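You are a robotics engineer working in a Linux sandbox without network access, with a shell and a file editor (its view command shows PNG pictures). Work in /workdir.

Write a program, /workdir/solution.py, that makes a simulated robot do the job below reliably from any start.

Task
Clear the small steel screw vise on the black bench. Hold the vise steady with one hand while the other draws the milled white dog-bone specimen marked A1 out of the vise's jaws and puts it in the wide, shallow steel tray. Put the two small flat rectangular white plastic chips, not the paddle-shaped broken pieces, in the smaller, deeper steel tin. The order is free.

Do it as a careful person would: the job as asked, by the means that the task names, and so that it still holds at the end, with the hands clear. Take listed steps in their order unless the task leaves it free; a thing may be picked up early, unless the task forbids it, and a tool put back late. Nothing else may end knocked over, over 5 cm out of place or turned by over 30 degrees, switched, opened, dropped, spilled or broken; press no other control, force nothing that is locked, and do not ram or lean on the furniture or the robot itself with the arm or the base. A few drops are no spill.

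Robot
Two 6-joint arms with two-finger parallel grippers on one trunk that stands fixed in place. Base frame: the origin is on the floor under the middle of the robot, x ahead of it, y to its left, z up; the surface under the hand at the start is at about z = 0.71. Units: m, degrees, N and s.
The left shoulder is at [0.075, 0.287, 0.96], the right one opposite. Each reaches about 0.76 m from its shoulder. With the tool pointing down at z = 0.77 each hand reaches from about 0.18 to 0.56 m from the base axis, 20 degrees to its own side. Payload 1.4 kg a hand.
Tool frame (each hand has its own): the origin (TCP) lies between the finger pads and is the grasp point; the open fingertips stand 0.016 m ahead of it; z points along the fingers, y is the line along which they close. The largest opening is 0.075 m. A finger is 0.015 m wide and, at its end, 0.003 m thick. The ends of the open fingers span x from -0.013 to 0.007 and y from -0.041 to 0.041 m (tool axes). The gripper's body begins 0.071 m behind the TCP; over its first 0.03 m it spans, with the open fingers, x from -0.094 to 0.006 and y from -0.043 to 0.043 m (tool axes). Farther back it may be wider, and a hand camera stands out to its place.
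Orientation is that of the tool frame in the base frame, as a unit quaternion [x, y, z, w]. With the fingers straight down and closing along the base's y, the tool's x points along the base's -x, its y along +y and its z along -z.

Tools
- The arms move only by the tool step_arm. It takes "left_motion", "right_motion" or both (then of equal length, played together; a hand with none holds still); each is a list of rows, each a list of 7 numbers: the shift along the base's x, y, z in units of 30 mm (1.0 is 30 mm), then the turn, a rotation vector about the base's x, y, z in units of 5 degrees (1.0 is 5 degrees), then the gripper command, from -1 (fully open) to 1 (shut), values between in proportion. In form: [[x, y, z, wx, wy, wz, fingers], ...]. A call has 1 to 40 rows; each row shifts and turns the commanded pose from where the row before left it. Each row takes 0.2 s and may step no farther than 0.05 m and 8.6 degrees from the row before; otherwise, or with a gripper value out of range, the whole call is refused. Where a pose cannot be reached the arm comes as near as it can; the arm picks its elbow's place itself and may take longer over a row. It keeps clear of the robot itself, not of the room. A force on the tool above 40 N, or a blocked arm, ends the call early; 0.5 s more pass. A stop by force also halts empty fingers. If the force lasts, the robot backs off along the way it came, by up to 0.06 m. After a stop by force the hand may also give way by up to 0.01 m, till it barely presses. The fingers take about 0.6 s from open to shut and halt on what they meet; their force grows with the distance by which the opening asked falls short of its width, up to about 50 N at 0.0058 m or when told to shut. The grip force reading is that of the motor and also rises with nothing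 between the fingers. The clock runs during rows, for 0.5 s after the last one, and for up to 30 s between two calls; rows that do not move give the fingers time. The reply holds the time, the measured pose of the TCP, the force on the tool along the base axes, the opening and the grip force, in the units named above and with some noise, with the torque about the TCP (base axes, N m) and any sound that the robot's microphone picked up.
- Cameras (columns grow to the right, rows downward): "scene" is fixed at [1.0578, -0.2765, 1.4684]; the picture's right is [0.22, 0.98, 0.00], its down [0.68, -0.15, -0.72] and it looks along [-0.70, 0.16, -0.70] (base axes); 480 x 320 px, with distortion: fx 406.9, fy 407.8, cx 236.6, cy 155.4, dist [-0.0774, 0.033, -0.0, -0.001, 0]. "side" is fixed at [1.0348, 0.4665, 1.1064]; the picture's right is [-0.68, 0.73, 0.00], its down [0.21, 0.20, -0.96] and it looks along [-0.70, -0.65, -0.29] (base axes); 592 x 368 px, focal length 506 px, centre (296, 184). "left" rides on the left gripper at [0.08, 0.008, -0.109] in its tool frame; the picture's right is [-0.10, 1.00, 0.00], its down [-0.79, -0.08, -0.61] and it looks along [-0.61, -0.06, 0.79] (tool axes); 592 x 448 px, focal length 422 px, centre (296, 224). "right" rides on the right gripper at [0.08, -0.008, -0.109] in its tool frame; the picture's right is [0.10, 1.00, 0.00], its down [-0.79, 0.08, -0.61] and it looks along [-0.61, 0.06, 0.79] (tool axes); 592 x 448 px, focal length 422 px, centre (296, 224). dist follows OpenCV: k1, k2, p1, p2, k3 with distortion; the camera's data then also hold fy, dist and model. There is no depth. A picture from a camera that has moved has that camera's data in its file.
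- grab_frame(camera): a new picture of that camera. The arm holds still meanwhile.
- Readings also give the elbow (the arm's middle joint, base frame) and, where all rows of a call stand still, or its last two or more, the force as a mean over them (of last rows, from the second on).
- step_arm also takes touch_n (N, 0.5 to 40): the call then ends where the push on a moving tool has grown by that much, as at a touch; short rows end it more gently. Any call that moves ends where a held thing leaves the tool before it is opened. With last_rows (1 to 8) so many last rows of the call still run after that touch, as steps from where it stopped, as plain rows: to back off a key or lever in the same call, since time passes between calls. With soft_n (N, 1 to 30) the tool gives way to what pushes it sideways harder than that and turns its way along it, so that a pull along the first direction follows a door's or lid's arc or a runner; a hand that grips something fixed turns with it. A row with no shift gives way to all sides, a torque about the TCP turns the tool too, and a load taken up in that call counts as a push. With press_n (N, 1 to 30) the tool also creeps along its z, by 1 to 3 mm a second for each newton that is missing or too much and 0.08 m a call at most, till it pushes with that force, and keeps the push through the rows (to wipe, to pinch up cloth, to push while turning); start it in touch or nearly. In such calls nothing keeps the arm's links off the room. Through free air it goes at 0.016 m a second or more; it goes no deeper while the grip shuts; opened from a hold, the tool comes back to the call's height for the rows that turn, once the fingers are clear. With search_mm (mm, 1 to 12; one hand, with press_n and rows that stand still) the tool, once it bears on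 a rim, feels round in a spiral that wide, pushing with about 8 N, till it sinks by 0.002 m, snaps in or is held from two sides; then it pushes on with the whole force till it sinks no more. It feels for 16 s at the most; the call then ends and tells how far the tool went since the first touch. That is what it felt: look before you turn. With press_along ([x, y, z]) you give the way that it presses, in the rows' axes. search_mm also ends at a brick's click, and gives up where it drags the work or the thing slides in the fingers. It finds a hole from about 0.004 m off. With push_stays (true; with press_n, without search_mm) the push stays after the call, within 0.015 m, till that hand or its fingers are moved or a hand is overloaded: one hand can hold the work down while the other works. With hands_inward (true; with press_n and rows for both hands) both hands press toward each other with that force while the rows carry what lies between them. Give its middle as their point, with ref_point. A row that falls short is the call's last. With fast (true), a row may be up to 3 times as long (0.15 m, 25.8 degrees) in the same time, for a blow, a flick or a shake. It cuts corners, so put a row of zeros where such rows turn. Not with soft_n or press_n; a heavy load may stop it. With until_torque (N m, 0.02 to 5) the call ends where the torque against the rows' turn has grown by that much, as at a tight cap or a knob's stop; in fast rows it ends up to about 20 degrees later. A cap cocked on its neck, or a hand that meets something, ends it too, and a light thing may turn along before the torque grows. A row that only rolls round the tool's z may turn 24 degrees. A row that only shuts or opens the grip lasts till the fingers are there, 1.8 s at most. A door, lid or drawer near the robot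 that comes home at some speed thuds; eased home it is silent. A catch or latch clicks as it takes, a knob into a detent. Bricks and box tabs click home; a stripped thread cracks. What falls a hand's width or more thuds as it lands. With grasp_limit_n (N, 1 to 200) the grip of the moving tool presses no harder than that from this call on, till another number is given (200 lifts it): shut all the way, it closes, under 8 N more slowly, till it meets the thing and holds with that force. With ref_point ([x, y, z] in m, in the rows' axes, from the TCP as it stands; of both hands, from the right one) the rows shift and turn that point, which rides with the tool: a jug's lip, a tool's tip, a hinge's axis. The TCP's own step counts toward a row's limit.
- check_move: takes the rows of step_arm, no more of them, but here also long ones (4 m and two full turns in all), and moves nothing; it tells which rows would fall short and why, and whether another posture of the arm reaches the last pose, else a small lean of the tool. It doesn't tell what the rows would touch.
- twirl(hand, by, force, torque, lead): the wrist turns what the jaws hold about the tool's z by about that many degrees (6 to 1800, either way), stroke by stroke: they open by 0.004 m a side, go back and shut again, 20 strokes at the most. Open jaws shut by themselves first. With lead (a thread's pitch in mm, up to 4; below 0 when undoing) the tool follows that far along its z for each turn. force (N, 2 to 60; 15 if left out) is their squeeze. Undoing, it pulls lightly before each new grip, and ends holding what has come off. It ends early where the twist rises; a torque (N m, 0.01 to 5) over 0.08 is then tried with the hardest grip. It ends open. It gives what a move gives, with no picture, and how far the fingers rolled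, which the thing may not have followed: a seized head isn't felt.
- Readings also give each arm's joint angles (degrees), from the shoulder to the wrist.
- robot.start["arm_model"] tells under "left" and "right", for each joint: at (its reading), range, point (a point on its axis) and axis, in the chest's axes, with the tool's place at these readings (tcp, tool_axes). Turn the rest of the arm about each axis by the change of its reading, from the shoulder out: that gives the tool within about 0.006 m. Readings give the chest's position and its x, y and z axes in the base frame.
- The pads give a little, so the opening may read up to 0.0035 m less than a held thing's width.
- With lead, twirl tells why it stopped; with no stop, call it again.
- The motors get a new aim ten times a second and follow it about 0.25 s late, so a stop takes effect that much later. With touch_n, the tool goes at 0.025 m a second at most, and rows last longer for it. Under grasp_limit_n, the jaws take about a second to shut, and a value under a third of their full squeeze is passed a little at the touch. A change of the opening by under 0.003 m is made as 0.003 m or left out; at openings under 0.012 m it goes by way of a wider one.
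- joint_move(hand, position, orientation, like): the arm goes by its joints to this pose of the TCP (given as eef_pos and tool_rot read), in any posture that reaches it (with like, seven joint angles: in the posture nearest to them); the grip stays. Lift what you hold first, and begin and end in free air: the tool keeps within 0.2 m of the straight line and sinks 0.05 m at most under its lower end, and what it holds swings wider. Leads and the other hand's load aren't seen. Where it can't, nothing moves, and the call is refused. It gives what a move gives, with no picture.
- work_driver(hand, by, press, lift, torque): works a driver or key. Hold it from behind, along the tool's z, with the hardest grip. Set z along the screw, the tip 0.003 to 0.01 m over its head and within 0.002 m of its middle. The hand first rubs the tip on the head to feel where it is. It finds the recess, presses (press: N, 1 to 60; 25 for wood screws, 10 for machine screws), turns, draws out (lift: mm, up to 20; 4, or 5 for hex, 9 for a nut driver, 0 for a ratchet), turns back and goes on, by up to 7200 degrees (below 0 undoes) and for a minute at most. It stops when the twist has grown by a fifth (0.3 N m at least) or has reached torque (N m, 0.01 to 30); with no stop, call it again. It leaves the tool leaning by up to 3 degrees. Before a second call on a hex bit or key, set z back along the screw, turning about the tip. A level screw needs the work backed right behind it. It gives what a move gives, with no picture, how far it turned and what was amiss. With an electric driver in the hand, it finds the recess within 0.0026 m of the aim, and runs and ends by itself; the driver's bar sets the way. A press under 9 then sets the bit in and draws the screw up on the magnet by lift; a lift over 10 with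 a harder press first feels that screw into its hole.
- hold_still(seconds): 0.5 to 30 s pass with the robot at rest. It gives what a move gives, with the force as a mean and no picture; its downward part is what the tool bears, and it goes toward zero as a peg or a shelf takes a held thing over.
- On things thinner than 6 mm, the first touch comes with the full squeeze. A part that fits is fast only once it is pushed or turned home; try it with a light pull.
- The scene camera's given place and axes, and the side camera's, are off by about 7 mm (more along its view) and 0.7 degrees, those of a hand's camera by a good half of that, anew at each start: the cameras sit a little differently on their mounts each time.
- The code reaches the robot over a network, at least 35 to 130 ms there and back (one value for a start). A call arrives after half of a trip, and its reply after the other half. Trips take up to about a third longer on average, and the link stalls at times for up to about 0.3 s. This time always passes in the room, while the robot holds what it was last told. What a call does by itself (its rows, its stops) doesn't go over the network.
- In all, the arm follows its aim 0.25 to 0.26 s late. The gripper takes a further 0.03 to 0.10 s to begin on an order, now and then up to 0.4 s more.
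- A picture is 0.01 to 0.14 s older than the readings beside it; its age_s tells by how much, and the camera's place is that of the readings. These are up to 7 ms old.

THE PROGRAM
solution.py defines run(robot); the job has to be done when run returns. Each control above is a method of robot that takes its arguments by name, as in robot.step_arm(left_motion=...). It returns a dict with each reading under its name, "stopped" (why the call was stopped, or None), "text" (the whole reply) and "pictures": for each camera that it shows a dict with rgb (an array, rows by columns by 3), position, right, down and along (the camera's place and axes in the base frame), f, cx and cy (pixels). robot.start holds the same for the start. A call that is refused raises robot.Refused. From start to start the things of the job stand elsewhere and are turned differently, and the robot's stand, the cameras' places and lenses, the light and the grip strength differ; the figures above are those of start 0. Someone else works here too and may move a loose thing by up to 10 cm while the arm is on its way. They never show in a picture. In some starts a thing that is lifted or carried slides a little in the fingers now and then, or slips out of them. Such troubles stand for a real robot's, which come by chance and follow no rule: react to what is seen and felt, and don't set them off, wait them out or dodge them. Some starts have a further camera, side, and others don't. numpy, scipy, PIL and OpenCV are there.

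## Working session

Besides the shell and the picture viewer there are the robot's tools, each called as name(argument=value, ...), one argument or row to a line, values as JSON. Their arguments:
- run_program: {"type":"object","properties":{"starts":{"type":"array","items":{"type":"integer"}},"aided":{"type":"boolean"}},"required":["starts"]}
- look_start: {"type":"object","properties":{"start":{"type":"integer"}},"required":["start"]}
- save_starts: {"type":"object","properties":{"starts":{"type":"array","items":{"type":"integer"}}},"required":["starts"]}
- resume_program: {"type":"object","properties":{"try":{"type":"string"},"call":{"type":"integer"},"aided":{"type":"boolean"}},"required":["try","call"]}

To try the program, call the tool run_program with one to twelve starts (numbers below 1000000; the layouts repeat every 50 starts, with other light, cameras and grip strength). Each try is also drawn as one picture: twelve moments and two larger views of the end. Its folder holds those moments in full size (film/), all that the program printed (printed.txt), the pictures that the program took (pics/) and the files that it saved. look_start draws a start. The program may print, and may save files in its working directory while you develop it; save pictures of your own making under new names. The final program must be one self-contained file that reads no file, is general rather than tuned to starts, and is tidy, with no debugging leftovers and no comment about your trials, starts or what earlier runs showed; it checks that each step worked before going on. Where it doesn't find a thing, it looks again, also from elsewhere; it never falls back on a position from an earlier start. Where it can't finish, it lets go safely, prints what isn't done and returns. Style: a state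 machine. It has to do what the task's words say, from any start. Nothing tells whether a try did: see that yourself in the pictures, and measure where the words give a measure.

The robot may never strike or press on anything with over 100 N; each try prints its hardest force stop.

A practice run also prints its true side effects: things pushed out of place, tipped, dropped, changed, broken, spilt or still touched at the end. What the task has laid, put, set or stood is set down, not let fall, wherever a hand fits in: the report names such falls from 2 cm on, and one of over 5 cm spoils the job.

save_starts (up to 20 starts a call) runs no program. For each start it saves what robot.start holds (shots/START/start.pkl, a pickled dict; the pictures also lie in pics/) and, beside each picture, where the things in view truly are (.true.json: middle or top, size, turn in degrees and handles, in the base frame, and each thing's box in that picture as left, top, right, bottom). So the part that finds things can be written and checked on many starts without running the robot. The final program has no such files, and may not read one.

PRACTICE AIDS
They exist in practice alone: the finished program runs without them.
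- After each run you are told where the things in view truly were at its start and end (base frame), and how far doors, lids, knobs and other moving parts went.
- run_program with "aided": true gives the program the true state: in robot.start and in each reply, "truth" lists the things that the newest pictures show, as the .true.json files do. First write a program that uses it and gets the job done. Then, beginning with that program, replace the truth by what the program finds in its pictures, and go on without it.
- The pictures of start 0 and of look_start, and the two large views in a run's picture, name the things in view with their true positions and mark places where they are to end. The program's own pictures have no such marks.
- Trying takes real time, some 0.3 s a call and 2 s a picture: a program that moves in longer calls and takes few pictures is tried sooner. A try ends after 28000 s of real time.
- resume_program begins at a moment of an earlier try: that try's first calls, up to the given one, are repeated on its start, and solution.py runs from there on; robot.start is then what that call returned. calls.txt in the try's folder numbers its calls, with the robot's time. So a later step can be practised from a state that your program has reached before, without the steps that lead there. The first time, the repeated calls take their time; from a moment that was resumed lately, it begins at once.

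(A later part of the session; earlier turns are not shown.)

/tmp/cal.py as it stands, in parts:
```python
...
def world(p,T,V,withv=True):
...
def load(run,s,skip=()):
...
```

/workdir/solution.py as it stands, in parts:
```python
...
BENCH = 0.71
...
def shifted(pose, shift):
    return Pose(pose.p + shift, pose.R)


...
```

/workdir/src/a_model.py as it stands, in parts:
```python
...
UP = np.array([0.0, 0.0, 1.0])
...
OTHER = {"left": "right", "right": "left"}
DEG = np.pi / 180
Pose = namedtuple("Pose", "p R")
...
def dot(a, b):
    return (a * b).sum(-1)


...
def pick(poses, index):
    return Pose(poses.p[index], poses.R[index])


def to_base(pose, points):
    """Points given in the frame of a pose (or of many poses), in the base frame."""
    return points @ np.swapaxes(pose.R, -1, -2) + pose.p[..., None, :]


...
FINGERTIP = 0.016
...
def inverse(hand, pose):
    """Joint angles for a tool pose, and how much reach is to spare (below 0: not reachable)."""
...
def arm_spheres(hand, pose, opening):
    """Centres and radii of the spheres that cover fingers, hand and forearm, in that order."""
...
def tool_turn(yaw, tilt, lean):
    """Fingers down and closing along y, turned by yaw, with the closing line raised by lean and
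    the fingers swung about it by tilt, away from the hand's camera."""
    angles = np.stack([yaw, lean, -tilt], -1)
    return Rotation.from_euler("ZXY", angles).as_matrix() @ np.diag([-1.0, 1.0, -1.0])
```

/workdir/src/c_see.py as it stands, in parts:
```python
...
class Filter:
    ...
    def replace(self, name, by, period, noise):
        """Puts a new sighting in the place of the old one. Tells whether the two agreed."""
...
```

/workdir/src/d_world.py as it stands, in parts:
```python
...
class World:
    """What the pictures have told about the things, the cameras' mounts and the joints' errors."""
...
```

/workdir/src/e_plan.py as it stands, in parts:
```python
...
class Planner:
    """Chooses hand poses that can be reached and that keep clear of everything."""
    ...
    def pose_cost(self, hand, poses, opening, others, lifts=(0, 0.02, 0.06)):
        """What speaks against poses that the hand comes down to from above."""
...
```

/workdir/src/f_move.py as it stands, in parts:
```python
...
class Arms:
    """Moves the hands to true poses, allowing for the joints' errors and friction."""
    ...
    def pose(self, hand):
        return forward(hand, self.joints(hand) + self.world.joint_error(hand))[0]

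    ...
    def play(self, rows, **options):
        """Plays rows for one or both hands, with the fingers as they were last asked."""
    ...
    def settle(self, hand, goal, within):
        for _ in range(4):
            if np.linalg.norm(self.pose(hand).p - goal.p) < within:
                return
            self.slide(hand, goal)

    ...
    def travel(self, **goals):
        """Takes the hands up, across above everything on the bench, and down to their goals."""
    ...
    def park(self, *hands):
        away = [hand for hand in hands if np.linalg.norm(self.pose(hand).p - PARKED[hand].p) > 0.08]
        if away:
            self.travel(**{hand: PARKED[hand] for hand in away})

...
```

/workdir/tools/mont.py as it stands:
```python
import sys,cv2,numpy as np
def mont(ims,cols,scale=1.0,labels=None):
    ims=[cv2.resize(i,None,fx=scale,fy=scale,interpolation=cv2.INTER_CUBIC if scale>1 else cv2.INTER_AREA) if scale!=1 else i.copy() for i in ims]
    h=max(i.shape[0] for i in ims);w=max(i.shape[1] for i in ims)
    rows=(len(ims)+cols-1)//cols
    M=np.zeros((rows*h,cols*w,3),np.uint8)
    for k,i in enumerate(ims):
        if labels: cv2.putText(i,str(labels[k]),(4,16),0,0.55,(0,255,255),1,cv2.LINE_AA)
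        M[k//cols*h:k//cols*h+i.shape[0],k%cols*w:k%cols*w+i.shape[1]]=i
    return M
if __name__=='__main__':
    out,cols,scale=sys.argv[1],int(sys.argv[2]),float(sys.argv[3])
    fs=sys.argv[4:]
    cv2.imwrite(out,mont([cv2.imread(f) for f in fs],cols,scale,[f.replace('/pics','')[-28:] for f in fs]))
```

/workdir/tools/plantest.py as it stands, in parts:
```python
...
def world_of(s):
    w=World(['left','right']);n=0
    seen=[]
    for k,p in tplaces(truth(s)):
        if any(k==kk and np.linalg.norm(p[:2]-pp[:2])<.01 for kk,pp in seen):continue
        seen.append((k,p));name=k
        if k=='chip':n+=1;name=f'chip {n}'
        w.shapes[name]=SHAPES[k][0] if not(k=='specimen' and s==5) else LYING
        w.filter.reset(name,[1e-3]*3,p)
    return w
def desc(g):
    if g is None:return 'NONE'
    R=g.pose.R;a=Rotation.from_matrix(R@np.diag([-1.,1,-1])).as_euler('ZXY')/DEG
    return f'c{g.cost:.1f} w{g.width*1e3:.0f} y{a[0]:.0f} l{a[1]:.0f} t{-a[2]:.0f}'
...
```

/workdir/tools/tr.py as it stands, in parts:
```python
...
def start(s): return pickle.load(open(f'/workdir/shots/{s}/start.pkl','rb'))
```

```bash
cd /workdir && cat > /tmp/joint.py <<'E'
__name__='x'
exec(open('/workdir/tools/plantest.py').read())
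def families(P,hand,name):
    thing=P.world.thing(name);flat=thing.shape in (CHIP,LYING);out=[]
    for hi,handle in enumerate(HANDLES[thing.shape]):
        for flip in (0,np.pi):
            def make(v,handle=handle,flip=flip):
                R = thing.pose.R @ tool_turn(flip + (handle.closing - 90) * DEG + v[:, 3], v[:, 4], v[:, 5])
                pad = np.outer(np.clip(0.012 * v[:, 4], -0.004, 0.004) * flat, [1, 0, 0])
                pad += [0, 0, FINGERTIP - handle.depth / 1000]
                c=Pose(to_base(thing.pose, v[:, :3] / 1000) - (R @ pad[..., None])[..., 0], R)
                op=handle.width / 1000 + v[:, 6]
                total = P.pose_cost(hand, c, op, None)
                total += handle.cost + (v[:, 4] / (45 * DEG if flat else 70 * DEG)) ** 2
                total += ((0.02 - v[:, 6]) / 0.008) ** 2
                if thing.shape is not VISE:
                    total += (v[:, 3] / (16 * DEG)) ** 2 + (v[:, 5] / (16 * DEG)) ** 2
                    total += ((np.abs(v[:, 0]) - 33 * (thing.shape is not CHIP)) / 10) ** 2
                return c,op,total
            limits = np.array([handle.skew, 62, handle.lean]) * DEG
            low, high = np.array([handle.x, handle.y, handle.z]).T
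            lo,hi_=np.r_[low, -limits, 0.008], np.r_[high, limits, 0.02]
            v=P.rng.uniform(lo,hi_,(3000,7));c,op,t=make(v);ok=t<UNFIT
            if ok.any():out.append((f'{hi}{"f"*bool(flip)}',lo,hi_,make,v[ok]))
    return out
def apart(a,ra,b,rb):
    a=a.astype('f4');b=b.astype('f4')
    sq=dot(a,a)[...,None]+dot(b,b)[:,None]-2*a@b.transpose(0,2,1)
    return (np.sqrt(np.maximum(sq,0))-ra[:,None].astype('f4')-rb.astype('f4')).min((1,2))
for s in map(int,sys.argv[1:]):
    w=world_of(s);P=Planner(w);print(s,w.filter['vise'][:2],w.filter['tin'][:2]-w.filter['vise'][:2])
    for hand in('right','left'):
      for nd,dl,dh,dm,dv in families(P,hand,'specimen'):
        for nh,hl,hh,hm,hv in families(P,OTHER[hand],'vise'):
            def cost(v,full=False):
                d,od,cd=dm(v[:,:7]);h,oh,ch=hm(v[:,7:])
                a,r=arm_spheres(hand,d,od);b,_=arm_spheres(OTHER[hand],h,oh)
                ap=np.min([apart(a[:,::1]+l*UP,r,b,r) for l in(0,.04,.09)],0)
                if full:return d,cd,h,ch,ap
                return cd+ch+3*(np.maximum(.045-ap,0)/.03)**2
            lo,hi=np.r_[dl,hl],np.r_[dh,hh]
            S=np.c_[dv[P.rng.integers(len(dv),size=500)],hv[P.rng.integers(len(hv),size=500)]]
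            for sp in(.1,.1,.07,.05,.05,.03,.03,.02,0):
                c=cost(S);b=S[np.argsort(c)[:15]];k=np.repeat(b,12,0);k=np.clip(k+P.rng.normal(size=k.shape)*sp*(hi-lo)*(P.rng.random(k.shape)<.5),lo,hi);S=np.vstack([b,k])
            d,cd,h,ch,ap=cost(b[:1],True)
            if ap[0]>.005:print('   ',hand[0],nd,nh,f'tot {c.min():.1f} apart {ap[0]*1e3:.0f}',desc(Grip(pick(d,0),0,0,cd[0])),'|',desc(Grip(pick(h,0),0,0,ch[0])),b[0,7:10].round(),flush=True)
E
export OMP_NUM_THREADS=1 OPENBLAS_NUM_THREADS=1; (python3 /tmp/joint.py 0 1 2 3 15 > /tmp/p1 2>&1 & python3 /tmp/joint.py 17 28 23 24 27 20 > /tmp/p2 2>&1; wait); cat /tmp/p1 /tmp/p2
```

```text
0 [ 0.557 -0.053] [-0.035  0.25 ]
    r 0 0f tot 5.1 apart 26 c1.9 w0 y-3 l20 t30 | c2.0 w0 y89 l-3 t-36 [22. 50. 36.]
    r 0 1 tot 7.2 apart 25 c2.9 w0 y8 l17 t33 | c3.0 w0 y2 l-2 t56 [12. 50. 39.]
    r 0 3 tot 7.4 apart 21 c4.5 w0 y21 l18 t35 | c1.1 w0 y-1 l-26 t41 [-27.   2.  30.]
    r 0 4f tot 7.3 apart 17 c2.2 w0 y-7 l17 t29 | c2.4 w0 y88 l-3 t-27 [14. 46. 11.]
    l 0 2 tot 7.3 apart 16 c3.0 w0 y-17 l-12 t47 | c1.5 w0 y-90 l-1 t-41 [ 21. -30.  33.]
    l 0 2f tot 8.1 apart 13 c3.6 w0 y-21 l-15 t46 | c1.1 w0 y94 l-3 t55 [ 21. -30.  37.]
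    l 0 3 tot 6.3 apart 26 c3.9 w0 y-27 l-9 t48 | c1.1 w0 y-0 l25 t48 [-24.   2.  30.]
    l 0 4 tot 5.6 apart 28 c3.4 w0 y-22 l-13 t46 | c1.2 w0 y-90 l-2 t-36 [ 14. -49.  12.]
    l 0 4f tot 6.8 apart 19 c3.2 w0 y-17 l-14 t46 | c1.4 w0 y89 l3 t47 [ 14. -49.  10.]
1 [ 0.507 -0.003] [-0.029  0.288]
    r 0 0 tot 4.6 apart 24 c1.6 w0 y4 l16 t30 | c1.7 w0 y-91 l-2 t56 [22. 50. 34.]
    r 0 0f tot 2.7 apart 27 c0.8 w0 y-4 l13 t27 | c0.8 w0 y91 l-3 t-40 [22. 50. 35.]
    r 0 1 tot 6.2 apart 29 c1.9 w0 y9 l15 t27 | c3.3 w0 y-2 l-2 t55 [12. 50. 39.]
    r 0 3 tot 6.6 apart 26 c4.6 w0 y21 l18 t27 | c0.8 w0 y-1 l-24 t38 [-29.   2.  30.]
    r 0 4 tot 7.8 apart 18 c2.1 w0 y-2 l19 t23 | c3.2 w0 y-92 l-0 t50 [14. 50. 11.]
    r 0 4f tot 3.2 apart 33 c1.5 w0 y-3 l18 t22 | c1.2 w0 y89 l-3 t-34 [14. 50. 12.]
    l 0 2 tot 5.0 apart 16 c1.8 w0 y-7 l-19 t25 | c0.4 w0 y-73 l3 t-20 [ 21. -30.  34.]
    l 0 2f tot 6.8 apart 17 c2.3 w0 y-13 l-20 t28 | c1.9 w0 y90 l-1 t55 [ 21. -30.  35.]
    l 0 3 tot 4.7 apart 29 c3.1 w0 y-25 l-15 t29 | c0.7 w0 y-0 l22 t40 [-29.   2.  30.]
    l 0 4 tot 7.6 apart 17 c2.4 w0 y-15 l-20 t28 | c2.6 w0 y-89 l1 t-15 [ 14. -39.  11.]
    l 0 4f tot 5.1 apart 22 c1.8 w0 y-14 l-17 t34 | c1.6 w0 y90 l-3 t47 [ 14. -49.  10.]
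2 [ 0.557 -0.003] [-0.019  0.32 ]
    r 0 0 tot 4.4 apart 24 c2.0 w0 y6 l16 t37 | c0.9 w0 y-90 l-2 t55 [22. 50. 37.]
    r 0 0f tot 3.9 apart 25 c1.7 w0 y1 l14 t38 | c0.8 w0 y91 l2 t-43 [22. 50. 36.]
    r 0 1 tot 8.2 apart 23 c2.3 w0 y8 l16 t37 | c4.4 w0 y-2 l-3 t56 [12. 50. 39.]
    r 0 3 tot 7.9 apart 20 c4.5 w0 y18 l20 t39 | c1.4 w0 y1 l-29 t37 [-26.   2.  30.]
    r 0 4 tot 6.6 apart 15 c2.2 w0 y5 l17 t37 | c1.4 w0 y-91 l-0 t47 [14. 50. 11.]
    r 0 4f tot 4.6 apart 28 c2.4 w0 y4 l20 t36 | c1.3 w0 y90 l-3 t-36 [14. 50. 12.]
    l 0 2 tot 5.6 apart 18 c1.7 w0 y-14 l-14 t39 | c1.4 w0 y-89 l1 t-42 [ 21. -30.  34.]
    l 0 2f tot 7.2 apart 15 c2.6 w0 y-17 l-17 t40 | c1.7 w0 y93 l-2 t56 [ 21. -30.  36.]
    l 0 3 tot 5.4 apart 23 c2.9 w0 y-26 l-7 t41 | c0.9 w0 y1 l23 t47 [-25.   2.  30.]
    l 0 4 tot 4.0 apart 30 c1.7 w0 y-14 l-15 t39 | c1.5 w0 y-90 l3 t-36 [ 14. -49.  10.]
    l 0 4f tot 8.7 apart 13 c2.1 w0 y-13 l-16 t40 | c3.2 w0 y92 l1 t50 [ 14. -37.  11.]
3 [0.557 0.047] [-0.106  0.302]
    r 0 0 tot 5.8 apart 23 c3.3 w0 y11 l15 t45 | c0.9 w0 y-91 l3 t54 [22. 50. 33.]
    r 0 0f tot 5.2 apart 25 c3.1 w0 y11 l13 t46 | c0.7 w0 y90 l0 t-41 [22. 50. 36.]
    r 0 1 tot 9.4 apart 19 c4.1 w0 y10 l19 t43 | c3.0 w0 y1 l-0 t56 [12. 50. 39.]
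    r 0 3 tot 9.0 apart 20 c5.3 w0 y19 l19 t44 | c1.6 w0 y-2 l-31 t40 [-24.   2.  30.]
    r 0 4 tot 7.4 apart 15 c3.3 w0 y10 l17 t44 | c1.1 w0 y-92 l3 t46 [14. 50. 11.]
    r 0 4f tot 7.5 apart 24 c4.6 w0 y8 l20 t42 | c1.5 w0 y89 l-2 t-34 [14. 50. 10.]
    l 0 2f tot 6.7 apart 15 c1.9 w0 y-13 l-17 t33 | c1.8 w0 y92 l-3 t56 [ 21. -30.  35.]
    l 0 3 tot 5.4 apart 24 c2.8 w0 y-27 l-7 t36 | c1.1 w0 y1 l25 t48 [-23.   2.  30.]
    l 0 4f tot 5.9 apart 25 c1.6 w0 y-10 l-17 t32 | c3.0 w0 y91 l-1 t50 [ 14. -49.  12.]
15 [ 0.507 -0.003] [-0.001  0.149]
    r 0 1 tot 6.9 apart 22 c1.6 w0 y10 l9 t29 | c3.5 w0 y-1 l-1 t56 [12. 50. 39.]
    r 0 3 tot 7.4 apart 27 c5.3 w0 y22 l17 t30 | c1.0 w0 y-0 l-23 t36 [-26.   2.  30.]
    l 0 2 tot 4.4 apart 22 c1.5 w0 y-1 l-14 t27 | c1.1 w0 y-83 l-1 t-45 [ 21. -30.  36.]
    l 0 2f tot 6.4 apart 15 c2.1 w0 y-15 l-19 t28 | c1.2 w0 y95 l-2 t56 [ 21. -30.  36.]
    l 0 3 tot 4.9 apart 28 c2.9 w0 y-24 l-13 t28 | c1.0 w0 y2 l23 t50 [-27.   2.  30.]
    l 0 4 tot 3.0 apart 30 c1.0 w0 y-8 l-13 t28 | c1.3 w0 y-89 l2 t-35 [ 14. -48.  11.]
    l 0 4f tot 6.7 apart 25 c1.7 w0 y-10 l-17 t33 | c3.7 w0 y92 l3 t51 [ 14. -49.  12.]
17 [ 0.507 -0.053] [-0.012  0.371]
    r 0 0 tot 3.7 apart 27 c1.8 w0 y1 l20 t19 | c0.8 w0 y-89 l1 t55 [22. 50. 37.]
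    r 0 0f tot 3.5 apart 29 c0.6 w0 y-1 l9 t23 | c2.0 w0 y88 l-2 t-41 [22. 50. 35.]
    r 0 1 tot 6.2 apart 34 c2.0 w0 y11 l15 t23 | c3.9 w0 y-1 l-2 t57 [12. 50. 38.]
    r 0 3 tot 6.0 apart 27 c3.7 w0 y17 l19 t22 | c1.2 w0 y-1 l-28 t37 [-27.   2.  30.]
    r 0 4 tot 6.1 apart 16 c1.9 w0 y-6 l20 t16 | c1.5 w0 y-91 l2 t46 [14. 50. 10.]
    r 0 4f tot 3.8 apart 32 c0.8 w0 y-4 l13 t20 | c2.5 w0 y88 l-2 t-34 [14. 50. 11.]
    r 1 0 tot 3.4 apart 39 c2.6 w0 y-2 l17 t32 | c0.7 w0 y-91 l0 t53 [22. 50. 36.]
    r 1 0f tot 4.6 apart 48 c2.6 w0 y-1 l18 t32 | c2.0 w0 y88 l-0 t-40 [22. 50. 37.]
    r 1 1 tot 7.8 apart 31 c4.7 w0 y9 l16 t33 | c2.5 w0 y-1 l0 t40 [12. 50. 40.]
    r 1 2 tot 12.1 apart 17 c6.7 w0 y24 l19 t40 | c2.8 w0 y-80 l-0 t52 [ 21. -30.  37.]
    r 1 3 tot 6.4 apart 16 c2.9 w0 y-9 l20 t31 | c0.8 w0 y-0 l4 t53 [-27.   2.  30.]
    r 1 4 tot 4.2 apart 37 c2.9 w0 y3 l16 t33 | c1.1 w0 y-90 l3 t44 [14. 49. 11.]
    r 1 4f tot 5.8 apart 40 c3.2 w0 y4 l14 t35 | c2.5 w0 y88 l0 t-36 [14. 50. 12.]
    l 0 2 tot 4.5 apart 20 c1.6 w0 y-6 l-17 t32 | c0.9 w0 y-85 l0 t-42 [ 21. -30.  34.]
    l 0 2f tot 6.7 apart 13 c2.0 w0 y-12 l-18 t33 | c1.3 w0 y95 l-2 t56 [ 21. -30.  36.]
    l 0 3 tot 5.2 apart 26 c2.9 w0 y-24 l-16 t34 | c1.0 w0 y1 l25 t43 [-26.   2.  30.]
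    l 0 4 tot 5.1 apart 28 c2.1 w0 y-3 l-20 t29 | c2.0 w0 y-92 l3 t-37 [ 14. -32.  11.]
28 [0.507 0.047] [-0.055  0.34 ]
    r 0 0 tot 4.3 apart 23 c1.8 w0 y6 l17 t33 | c0.9 w0 y-89 l-1 t54 [22. 50. 37.]
    r 0 0f tot 3.2 apart 26 c1.3 w0 y-2 l15 t31 | c0.7 w0 y90 l3 t-44 [22. 50. 36.]
    r 0 1 tot 6.8 apart 28 c2.7 w0 y8 l19 t32 | c3.2 w0 y-1 l-1 t56 [12. 50. 39.]
    r 0 3 tot 7.8 apart 18 c4.5 w0 y18 l20 t32 | c0.9 w0 y-1 l-25 t39 [-23.   2.  30.]
    r 0 4 tot 6.6 apart 17 c2.2 w0 y4 l19 t31 | c1.7 w0 y-88 l-2 t47 [14. 50. 10.]
    r 0 4f tot 4.1 apart 29 c1.9 w0 y0 l20 t29 | c1.4 w0 y92 l-1 t-36 [14. 50. 11.]
    l 0 2 tot 3.7 apart 23 c1.1 w0 y-7 l-15 t21 | c1.0 w0 y-84 l1 t-44 [ 21. -30.  35.]
    l 0 2f tot 6.4 apart 16 c1.9 w0 y-13 l-18 t28 | c1.7 w0 y93 l1 t57 [ 21. -30.  37.]
    l 0 3 tot 4.6 apart 30 c2.9 w0 y-23 l-15 t25 | c1.0 w0 y1 l22 t49 [-23.   2.  30.]
    l 0 4 tot 3.5 apart 33 c0.8 w0 y-6 l-13 t22 | c2.2 w0 y-88 l0 t-36 [ 14. -49.  11.]
    l 0 4f tot 5.1 apart 24 c1.8 w0 y-6 l-20 t19 | c1.8 w0 y90 l-2 t48 [ 14. -49.  11.]
    l 1 2 tot 4.8 apart 45 c3.9 w0 y-7 l-17 t34 | c0.9 w0 y-84 l-1 t-41 [ 21. -30.  36.]
    l 1 2f tot 5.0 apart 35 c3.9 w0 y-6 l-19 t33 | c0.8 w0 y98 l-3 t50 [ 21. -30.  35.]
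    l 1 3 tot 8.0 apart 16 c4.0 w0 y5 l-17 t32 | c1.1 w0 y1 l-0 t54 [-27.   2.  30.]
    l 1 4 tot 5.8 apart 44 c3.8 w0 y-6 l-19 t34 | c2.0 w0 y-88 l0 t-35 [ 14. -49.  12.]
    l 1 4f tot 5.1 apart 37 c3.8 w0 y-6 l-18 t33 | c1.1 w0 y92 l-3 t46 [ 14. -48.  11.]
23 [0.607 0.047] [-0.133  0.259]
    l 0 2f tot 13.0 apart 15 c2.7 w0 y-15 l-9 t48 | c7.3 w0 y79 l-3 t58 [ 21. -30.  35.]
    l 0 3 tot 7.0 apart 23 c4.2 w0 y-26 l-5 t47 | c1.1 w0 y1 l24 t48 [-27.   2.  30.]
24 [ 0.607 -0.053] [0.011 0.376]
    r 0 1 tot 10.5 apart 15 c4.6 w0 y11 l15 t46 | c3.0 w0 y2 l1 t56 [12. 50. 39.]
    r 0 3 tot 9.2 apart 19 c5.8 w0 y23 l8 t47 | c1.2 w0 y-1 l-27 t44 [-28.   2.  30.]
27 [ 0.557 -0.003] [-0.053  0.184]
    r 0 0 tot 10.4 apart 5 c3.1 w0 y10 l20 t37 | c2.0 w0 y-90 l2 t41 [22. 50. 37.]
    r 0 1 tot 7.5 apart 26 c2.9 w0 y7 l20 t36 | c3.5 w0 y-2 l-3 t56 [12. 50. 39.]
    r 0 3 tot 7.8 apart 17 c4.1 w0 y19 l17 t39 | c1.0 w0 y0 l-25 t38 [-30.   2.  30.]
    l 0 2 tot 5.7 apart 18 c1.7 w0 y-11 l-15 t39 | c1.5 w0 y-90 l1 t-42 [ 21. -30.  33.]
    l 0 2f tot 7.3 apart 13 c2.1 w0 y-13 l-17 t38 | c1.8 w0 y92 l-1 t56 [ 21. -30.  34.]
    l 0 3 tot 5.8 apart 25 c3.5 w0 y-25 l-13 t41 | c1.0 w0 y-0 l25 t47 [-23.   2.  30.]
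    l 0 4 tot 4.1 apart 30 c1.8 w0 y-13 l-15 t39 | c1.5 w0 y-90 l3 t-36 [ 14. -49.  10.]
    l 0 4f tot 7.5 apart 20 c2.6 w0 y-14 l-17 t40 | c2.9 w0 y89 l-2 t50 [ 14. -40.  12.]
20 [ 0.557 -0.053] [0.003 0.182]
    r 0 0 tot 9.8 apart 9 c2.4 w0 y5 l20 t31 | c3.2 w0 y-88 l3 t44 [22. 50. 35.]
    r 0 1 tot 6.6 apart 26 c2.5 w0 y7 l20 t32 | c2.9 w0 y1 l-2 t55 [12. 50. 39.]
    r 0 3 tot 7.3 apart 25 c4.5 w0 y20 l20 t35 | c1.3 w0 y0 l-29 t40 [-25.   2.  30.]
    r 0 4 tot 9.5 apart 12 c2.2 w0 y7 l18 t34 | c3.8 w0 y-89 l1 t51 [14. 40. 10.]
    l 0 2 tot 7.5 apart 16 c3.2 w0 y-21 l-11 t47 | c1.6 w0 y-90 l-1 t-42 [ 21. -30.  34.]
    l 0 2f tot 8.2 apart 12 c3.4 w0 y-20 l-14 t46 | c1.1 w0 y94 l-3 t54 [ 21. -30.  37.]
    l 0 3 tot 6.4 apart 28 c4.4 w0 y-29 l-9 t47 | c1.1 w0 y-1 l23 t50 [-25.   2.  30.]
    l 0 4 tot 5.6 apart 30 c3.6 w0 y-22 l-14 t46 | c1.3 w0 y-90 l-2 t-36 [ 14. -49.  12.]
    l 0 4f tot 6.6 apart 20 c3.3 w0 y-18 l-14 t46 | c1.2 w0 y89 l2 t47 [ 14. -49.  11.]
```

```bash
cd /workdir && cat > /tmp/t_self.py <<'E'

def run(robot):
    w=World(['left','right']);A=Arms(robot,w)
    def gap(pl,pr,ol=.03,orr=.02):
        a,r=arm_spheres('left',pl,ol);b,_=arm_spheres('right',pr,orr)
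        D=np.linalg.norm(a[:,None]-b,axis=2)-r[:,None]-r;i,j=np.unravel_index(D.argmin(),D.shape);return round(D.min()*1e3),int(i),int(j)
    V=np.array([.507,0,BENCH+.12])
    cases=[((91,-40,0),(22,50,35),(-4,27,13),(79,3,14)),((-90,55,0),(22,50,35),(4,30,16),(79,3,14)),((0,56,0),(12,50,39),(9,27,15),(79,3,14)),((0,38,-24),(-29,2,30),(21,27,18),(79,3,14))]
    for (ya,pa,yb,pb) in cases:
        A.park('right')
        L=Pose(V+np.array(pa)/1e3,tool_turn(*np.array(ya)*DEG));R=Pose(V+np.array(pb)/1e3,tool_turn(*np.array(yb)*DEG))
        A.asked=dict(left=.03,right=.02)
        A.travel(left=L);A.settle('left',L,.003)
        A.travel(right=shifted(R,[0,-.08,0]));A.settle('right',shifted(R,[0,-.08,0]),.003)
        print('case',ya,'nominal',gap(L,R))
        rows=[[0,1/6,0,0,0,0,.4]]*24
        r=robot.check_move(right_motion=rows);print(r['text'][:600]);p=A.pose('right')
        print([gap(A.pose('left'),shifted(p,[0,.005*k,0]))[0] for k in range(1,25)])
        for k in range(9):
            try:A.play({'right':[[0,1/3,0,0,0,0]]})
            except Setback as e:print(e);break
            if k>3:print('  ',k,np.round((A.pose('right').p-R.p)*1e3),gap(A.pose('left'),A.pose('right')),A.reading['right_contact_force'],A.reading['text'][:100].replace('\n',' '))
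        A.play({'right':[[0,-1,0,0,0,0]]*3})
    A.park('left','right')
E
cat src/[a-f]_*.py /tmp/t_self.py > solution.py
```

```text
(no output)
```

run_program(
  starts=[1],
  aided=true,
)

```text
start 1: the program ran to its end; ended at 103 s after 72 calls; force stops 1, the hardest at 40 N; side effects: none; picture: runs/008_start1/film.png
truly, at the start (base frame, m): lower grip middle [0.507, -0.003, 0.732], turned -90.0 degrees; dog-bone specimen middle [0.594, -0.001, 0.721], turned -94.0 degrees; steel sample tray middle [0.469, -0.177, 0.727], turned 149.0 degrees; plastic offcut middle [0.383, 0.119, 0.712], turned 120.0 degrees; scrap tin middle [0.478, 0.285, 0.735], turned 146.0 degrees; plastic offcut middle [0.58, 0.075, 0.712], turned -95.0 degrees; lower grip jaw middle [0.53, 0.012, 0.739], slid to 0.002 (shut 0.0, open 0.006); lower grip clamp screw middle [0.529, 0.077, 0.74], turned to 480.0 degrees (shut 0.0, open 1320.0); first strip end middle [0.62, -0.046, 0.711], turned to 0.0 degrees (shut 0.0, open 90.0); red buffer plunger middle [0.638, 0.25, 0.764], slid to -0.0 (shut 0.0, open 0.019); green buffer plunger middle [0.63, 0.137, 0.764], slid to -0.0 (shut 0.0, open 0.019); aluminium strip middle [0.62, 0.004, 0.711], turned -90.0 degrees; medium lab beaker middle [0.66, -0.14, 0.757], turned -80.0 degrees; blue buffer plunger middle [0.658, 0.197, 0.764], slid to -0.0 (shut 0.0, open 0.019); specimen half middle [0.644, -0.005, 0.722], turned -94.0 degrees; spring buffer middle [0.638, 0.25, 0.73], turned -104.0 degrees
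truly, at the end (base frame, m): lower grip middle [0.507, -0.003, 0.732], turned -90.0 degrees; dog-bone specimen middle [0.594, -0.001, 0.721], turned -94.0 degrees; steel sample tray middle [0.469, -0.177, 0.727], turned 149.0 degrees; plastic offcut middle [0.383, 0.119, 0.712], turned 120.0 degrees; scrap tin middle [0.478, 0.285, 0.735], turned 146.0 degrees; plastic offcut middle [0.58, 0.075, 0.712], turned -95.0 degrees
truly, parts that move: lower grip jaw slides from 0 (shut) to 6 (open) mm: 2 at the start, 2 to 2 on the way, 2 at the end; lower grip clamp screw turns from 0 (shut) to 1320 (open) degrees: 480 at the start, 480 to 480 on the way, 480 at the end; first strip end turns from 0 (shut) to 90 (open) degrees: 0 at the start, 0 to 0 on the way, 0 at the end; red buffer plunger slides from 0 (shut) to 19 (open) mm: -0 at the start, -0 to -0 on the way, -0 at the end; green buffer plunger slides from 0 (shut) to 19 (open) mm: -0 at the start, -0 to -0 on the way, -0 at the end; blue buffer plunger slides from 0 (shut) to 19 (open) mm: -0 at the start, -0 to -0 on the way, -0 at the end; second strip end turns from 0 (shut) to 90 (open) degrees: 0 at the start, 0 to 0 on the way, 0 at the end; third strip end turns from 0 (shut) to 90 (open) degrees: 0 at the start, 0 to 0 on the way, 0 at the end
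624, -0.328, 0.33] left_c
   7 [ 2. -1.  2.] (15, 13, 38) [-9.6, -5.2, -0.1] clock: 47.8 left_eef_pos: [0.5298, 0.0488, 0.8663] left_tool_rot: [0.628, 0.624, -0.328, 0.329] left
   8 [3. 8. 2.] (7, 13, 38) [-13.7, -6.4, -0.4] clock: 48.6 left_eef_pos: [0.5299, 0.0489, 0.8664] left_tool_rot: [0.628, 0.624, -0.327, 0.33] left_
case (0, 56, 0) nominal (21, 36, 49)
right hand would fall short: row 19, 21, 24 (row 19: the arm is stretched; short by 0.006 m and 0.0 degrees; no clear posture reaches the last pose from here; it does with the tool turned by [11.0, -10.0, 2.0] degrees about the base axes)
[77, 72, 68, 63, 59, 55, 51, 47, 43, 39, 36, 33, 30, 27, 25, 20, 15, 11, 6, 1, -4, -9, -13, -18]
   4 [  4. -32.   2.] (44, 31, 38) [-13.1, -5.8, -1.0] clock: 70.7 left_eef_pos: [0.518, 0.0504, 0.8689] left_tool_rot: [0.001, 0.883, 0.001, 0.47] left_co
   5 [  2. -22.   1.] (36, 31, 38) [-10.0, -5.0, -1.9] clock: 71.4 left_eef_pos: [0.518, 0.0504, 0.8689] left_tool_rot: [0.001, 0.883, 0.001, 0.47] left_co
   6 [  1. -13.  -1.] (30, 31, 38) [-3.8, -3.2, -1.4] clock: 72.2 left_eef_pos: [0.518, 0.0504, 0.8689] left_tool_rot: [0.001, 0.883, 0.001, 0.47] left_co
   7 [ 5. -0.  5.] (23, 36, 49) [-11.0, -7.5, -0.7] clock: 72.9 left_eef_pos: [0.518, 0.0506, 0.8689] left_tool_rot: [0.001, 0.883, 0.001, 0.47] left_co
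   8 [-0.  6. -2.] (17, 36, 49) [-14.0, -8.1, -1.3] clock: 73.7 left_eef_pos: [0.5179, 0.0504, 0.8689] left_tool_rot: [0.001, 0.883, 0.001, 0.47] left_c
case (0, 38, -24) nominal (25, 29, 49)
right hand would fall short: row 16, 18, 21, 23 (row 16: the arm is stretched; short by 0.006 m and 0.0 degrees; no clear posture reaches the last pose from here; it does with the tool turned by [5.0, -13.0, -5.0] degrees about the base axes)
[77, 74, 70, 67, 64, 61, 58, 56, 53, 51, 49, 44, 40, 35, 30, 25, 21, 16, 11, 7, 3, -2, -7, -11]
   4 [ -0. -31.  -2.] (51, 31, 38) [-12.0, -5.3, -0.6] clock: 92.7 left_eef_pos: [0.4773, 0.0019, 0.8602] left_tool_rot: [-0.07, 0.925, -0.197, 0.317] left
   5 [  0. -20.  -3.] (45, 29, 49) [-4.1, -3.2, -0.1] clock: 93.5 left_eef_pos: [0.4775, 0.002, 0.8603] left_tool_rot: [-0.07, 0.925, -0.197, 0.317] left_
   6 [ -8. -14. -22.] (37, 29, 49) [-26.6, -12.6, -4.2] clock: 94.3 left_eef_pos: [0.4774, 0.0019, 0.8603] left_tool_rot: [-0.07, 0.925, -0.197, 0.317] left
a move was stopped: stopped in row 1 (right hand): the force on the tool passed its limit at 40 N (the readings are from after the stop); the commanded pose is now the measured one
```

```bash
cd /workdir && cut -c1-260 runs/008_start1/printed.txt | head -24; cat runs/008_start1/calls.txt | tail -5 | cut -c1-200; ls runs/008_start1 runs/008_start1/film
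```

```text
case (91, -40, 0) nominal (29, 20, 11)
right hand would fall short: row 19, 21, 22, 23, 24 (row 19: the arm is stretched; short by 0.007 m and 0.0 degrees; no clear posture reaches the last pose from here; it does with the tool turned by [9.0, -12.0, 2.0] degrees about the base axes)
[90, 85, 80, 76, 71, 67, 62, 58, 53, 49, 45, 41, 37, 34, 30, 27, 24, 21, 18, 14, 11, 8, 4, 1]
   4 [  3. -31.   1.] (52, 18, 11) [-10.1, -5.0, -1.7] clock: 18.1 left_eef_pos: [0.5307, 0.0499, 0.8658] left_tool_rot: [0.671, -0.658, 0.245, 0.24] left_
   5 [  2. -20.   1.] (43, 18, 11) [-10.4, -6.7, -1.1] clock: 18.8 left_eef_pos: [0.5307, 0.0499, 0.8658] left_tool_rot: [0.671, -0.658, 0.245, 0.24] left_
   6 [  1. -10.  -0.] (35, 18, 11) [-3.9, -3.0, -0.9] clock: 19.6 left_eef_pos: [0.5308, 0.05, 0.8658] left_tool_rot: [0.671, -0.658, 0.245, 0.24] left_co
   7 [3. 1. 1.] (29, 20, 11) [-11.4, -7.6, -0.3] clock: 20.6 left_eef_pos: [0.5308, 0.05, 0.8658] left_tool_rot: [0.671, -0.658, 0.245, 0.239] left_c
   8 [ -8.   4. -19.] (13, 18, 14) [-22.7, -13.1, -2.4] clock: 21.4 left_eef_pos: [0.5312, 0.0498, 0.8658] left_tool_rot: [0.671, -0.658, 0.245, 0.239] left
case (-90, 55, 0) nominal (15, 13, 38)
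right hand would fall short: row 24 (row 24: the arm is stretched; short by 0.004 m and 0.0 degrees; another posture of the arm reaches the last pose)
[86, 81, 76, 71, 67, 62, 57, 52, 47, 42, 37, 32, 27, 22, 17, 12, 7, 2, -3, -7, -12, -16, -17, -15]
   4 [  2. -32.   0.] (46, 13, 38) [-4.8, -2.4, -0.8] clock: 45.5 left_eef_pos: [0.5299, 0.0489, 0.8662] left_tool_rot: [0.628, 0.624, -0.328, 0.33] left_
   5 [  3. -22.   1.] (36, 13, 38) [-11.3, -5.7, -1.4] clock: 46.3 left_eef_pos: [0.5299, 0.0489, 0.8662] left_tool_rot: [0.628, 0.624, -0.328, 0.33] left_
   6 [  3. -12.   2.] (26, 13, 38) [-0.5, -2.1, 0.7] clock: 47.0 left_eef_pos: [0.5299, 0.049, 0.8663] left_tool_rot: [0.628, 0.624, -0.328, 0.33] left_c
   7 [ 2. -1.  2.] (15, 13, 38) [-9.6, -5.2, -0.1] clock: 47.8 left_eef_pos: [0.5298, 0.0488, 0.8663] left_tool_rot: [0.628, 0.624, -0.328, 0.329] left
   8 [3. 8. 2.] (7, 13, 38) [-13.7, -6.4, -0.4] clock: 48.6 left_eef_pos: [0.5299, 0.0489, 0.8664] left_tool_rot: [0.628, 0.624, -0.327, 0.33] left_
case (0, 56, 0) nominal (21, 36, 49)
right hand would fall short: row 19, 21, 24 (row 19: the arm is stretched; short by 0.006 m and 0.0 degrees; no clear posture reaches the last pose from here; it does with the tool turned by [11.0, -10.0, 2.0] degrees about the base axes)
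[77, 72, 68, 63, 59, 55, 51, 47, 43, 39, 36, 33, 30, 27, 25, 20, 15, 11, 6, 1, -4, -9, -13, -18]
   4 [  4. -32.   2.] (44, 31, 38) [-13.1, -5.8, -1.0] clock: 70.7 left_eef_pos: [0.518, 0.0504, 0.8689] left_tool_rot: [0.001, 0.883, 0.001, 0.47] left_co
   5 [  2. -22.   1.] (36, 31, 38) [-10.0, -5.0, -1.9] clock: 71.4 left_eef_pos: [0.518, 0.0504, 0.8689] left_tool_rot: [0.001, 0.883, 0.001, 0.47] left_co
   6 [  1. -13.  -1.] (30, 31, 38) [-3.8, -3.2, -1.4] clock: 72.2 left_eef_pos: [0.518, 0.0504, 0.8689] left_tool_rot: [0.001, 0.883, 0.001, 0.47] left_co
   7 [ 5. -0.  5.] (23, 36, 49) [-11.0, -7.5, -0.7] clock: 72.9 left_eef_pos: [0.518, 0.0506, 0.8689] left_tool_rot: [0.001, 0.883, 0.001, 0.47] left_co
   8 [-0.  6. -2.] (17, 36, 49) [-14.0, -8.1, -1.3] clock: 73.7 left_eef_pos: [0.5179, 0.0504, 0.8689] left_tool_rot: [0.001, 0.883, 0.001, 0.47] left_c
68 94.3 s step_arm
69 95.1 s step_arm
70 96.2 s step_arm
71 97.4 s step_arm
72 102.5 s step_arm
runs/008_start1:
calls.txt
film
film.png
pics
printed.txt
solution.py

runs/008_start1/film:
00_0s.png
01_7s.png
02_19s.png
03_28s.png
04_40s.png
05_46s.png
06_60s.png
07_65s.png
08_81s.png
09_88s.png
10_103s.png
11_103s.png
```

View /workdir/runs/008_start1/film.png

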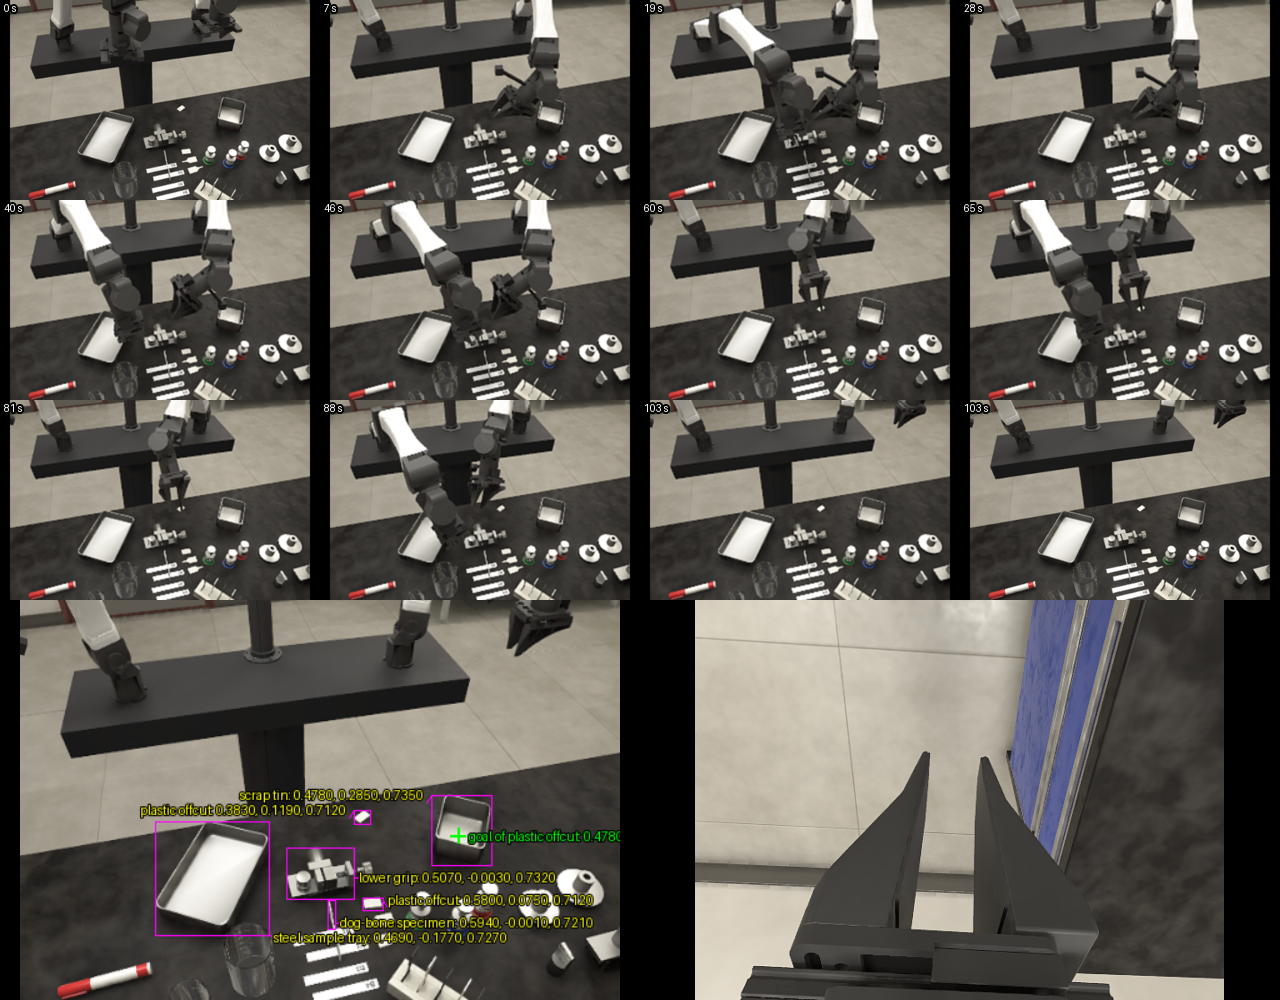

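```bash
cd /workdir && cat > /tmp/sp.py <<'E'
exec(open('/workdir/tools/dev.py').read())
V=np.array([.507,0,BENCH+.12])
for yb,pb in [((-4,27,13),(79,3,14)),((4,30,16),(79,3,14)),((9,27,15),(79,3,14)),((21,27,18),(79,3,14))]:
    R=Pose(V+np.array(pb)/1e3,tool_turn(*np.array(yb)*DEG))
    for dy in(-.08,-.03,-.01,0,.01,.02,.04):
        q,s=inverse('right',shifted(R,[0,dy,0]));print(dy,q/DEG,round(s*1e3,1))
    print()
E
python3 /tmp/sp.py; python3 -c "
import pickle;s=pickle.load(open('/workdir/shots/1/start.pkl','rb'))
for j in s['arm_model']['right']['joints'] if 'joints' in s['arm_model']['right'] else s['arm_model']['right']:print(j)"
```

```text
-0.08 [21.082 54.992 57.748 37.513 90.626 28.049] 37.5
-0.03 [26.019 62.201 44.046 44.144 93.071 32.341] 17.9
-0.01 [27.887 66.774 35.139 48.578 93.993 33.969] 9.0
0 [28.798 70.142 28.478 51.93  94.441 34.764] 4.2
0.01 [29.694 77.448 13.761 59.404 94.881 35.547] -0.6
0.02 [30.573 77.565 13.761 59.356 95.312 36.317] -5.6
0.04 [32.286 77.801 13.761 59.27  96.149 37.818] -16.0

-0.08 [19.786 52.086 64.678 29.972 84.624 21.706] 50.1
-0.03 [24.844 57.668 54.284 34.49  87.411 25.938] 31.9
-0.01 [26.762 60.722 48.475 37.188 88.472 27.536] 23.5
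0 [27.697 62.534 44.992 38.842 88.99  28.316] 19.0
0.01 [28.617 64.626 40.938 40.793 89.499 29.081] 14.4
0.02 [29.52  67.146 36.01  43.197 90.    29.834] 9.7
0.04 [31.281 78.247 13.761 54.359 90.975 31.299] -0.2

-0.08 [19.331 56.564 55.098 38.785 81.637 16.162] 33.2
-0.03 [24.295 63.386 42.151 44.371 84.106 20.502] 15.8
-0.01 [26.182 67.836 33.483 48.434 85.055 22.14 ] 7.6
0 [27.103 71.222 26.777 51.688 85.519 22.938] 3.3
0.01 [28.009 77.694 13.761 58.174 85.977 23.722] -1.1
0.02 [28.9   77.808 13.761 58.01  86.428 24.492] -5.7
0.04 [30.637 78.038 13.761 57.698 87.308 25.992] -15.3

-0.08 [17.546 60.722 47.452 44.569 72.411  5.197] 22.1
-0.03 [22.493 68.4   32.694 50.359 74.727  9.756] 7.0
-0.01 [24.382 77.855 13.761 59.398 75.636 11.468] -0.2
0 [25.305 77.961 13.761 59.089 76.085 12.3  ] -4.1
0.01 [26.215 78.068 13.761 58.789 76.53  13.117] -8.1
0.02 [27.111 78.177 13.761 58.497 76.971 13.918] -12.2
0.04 [28.861 78.396 13.761 57.938 77.839 15.475] -21.0

at
range
point
axis
slides
tcp
tool_axes
```

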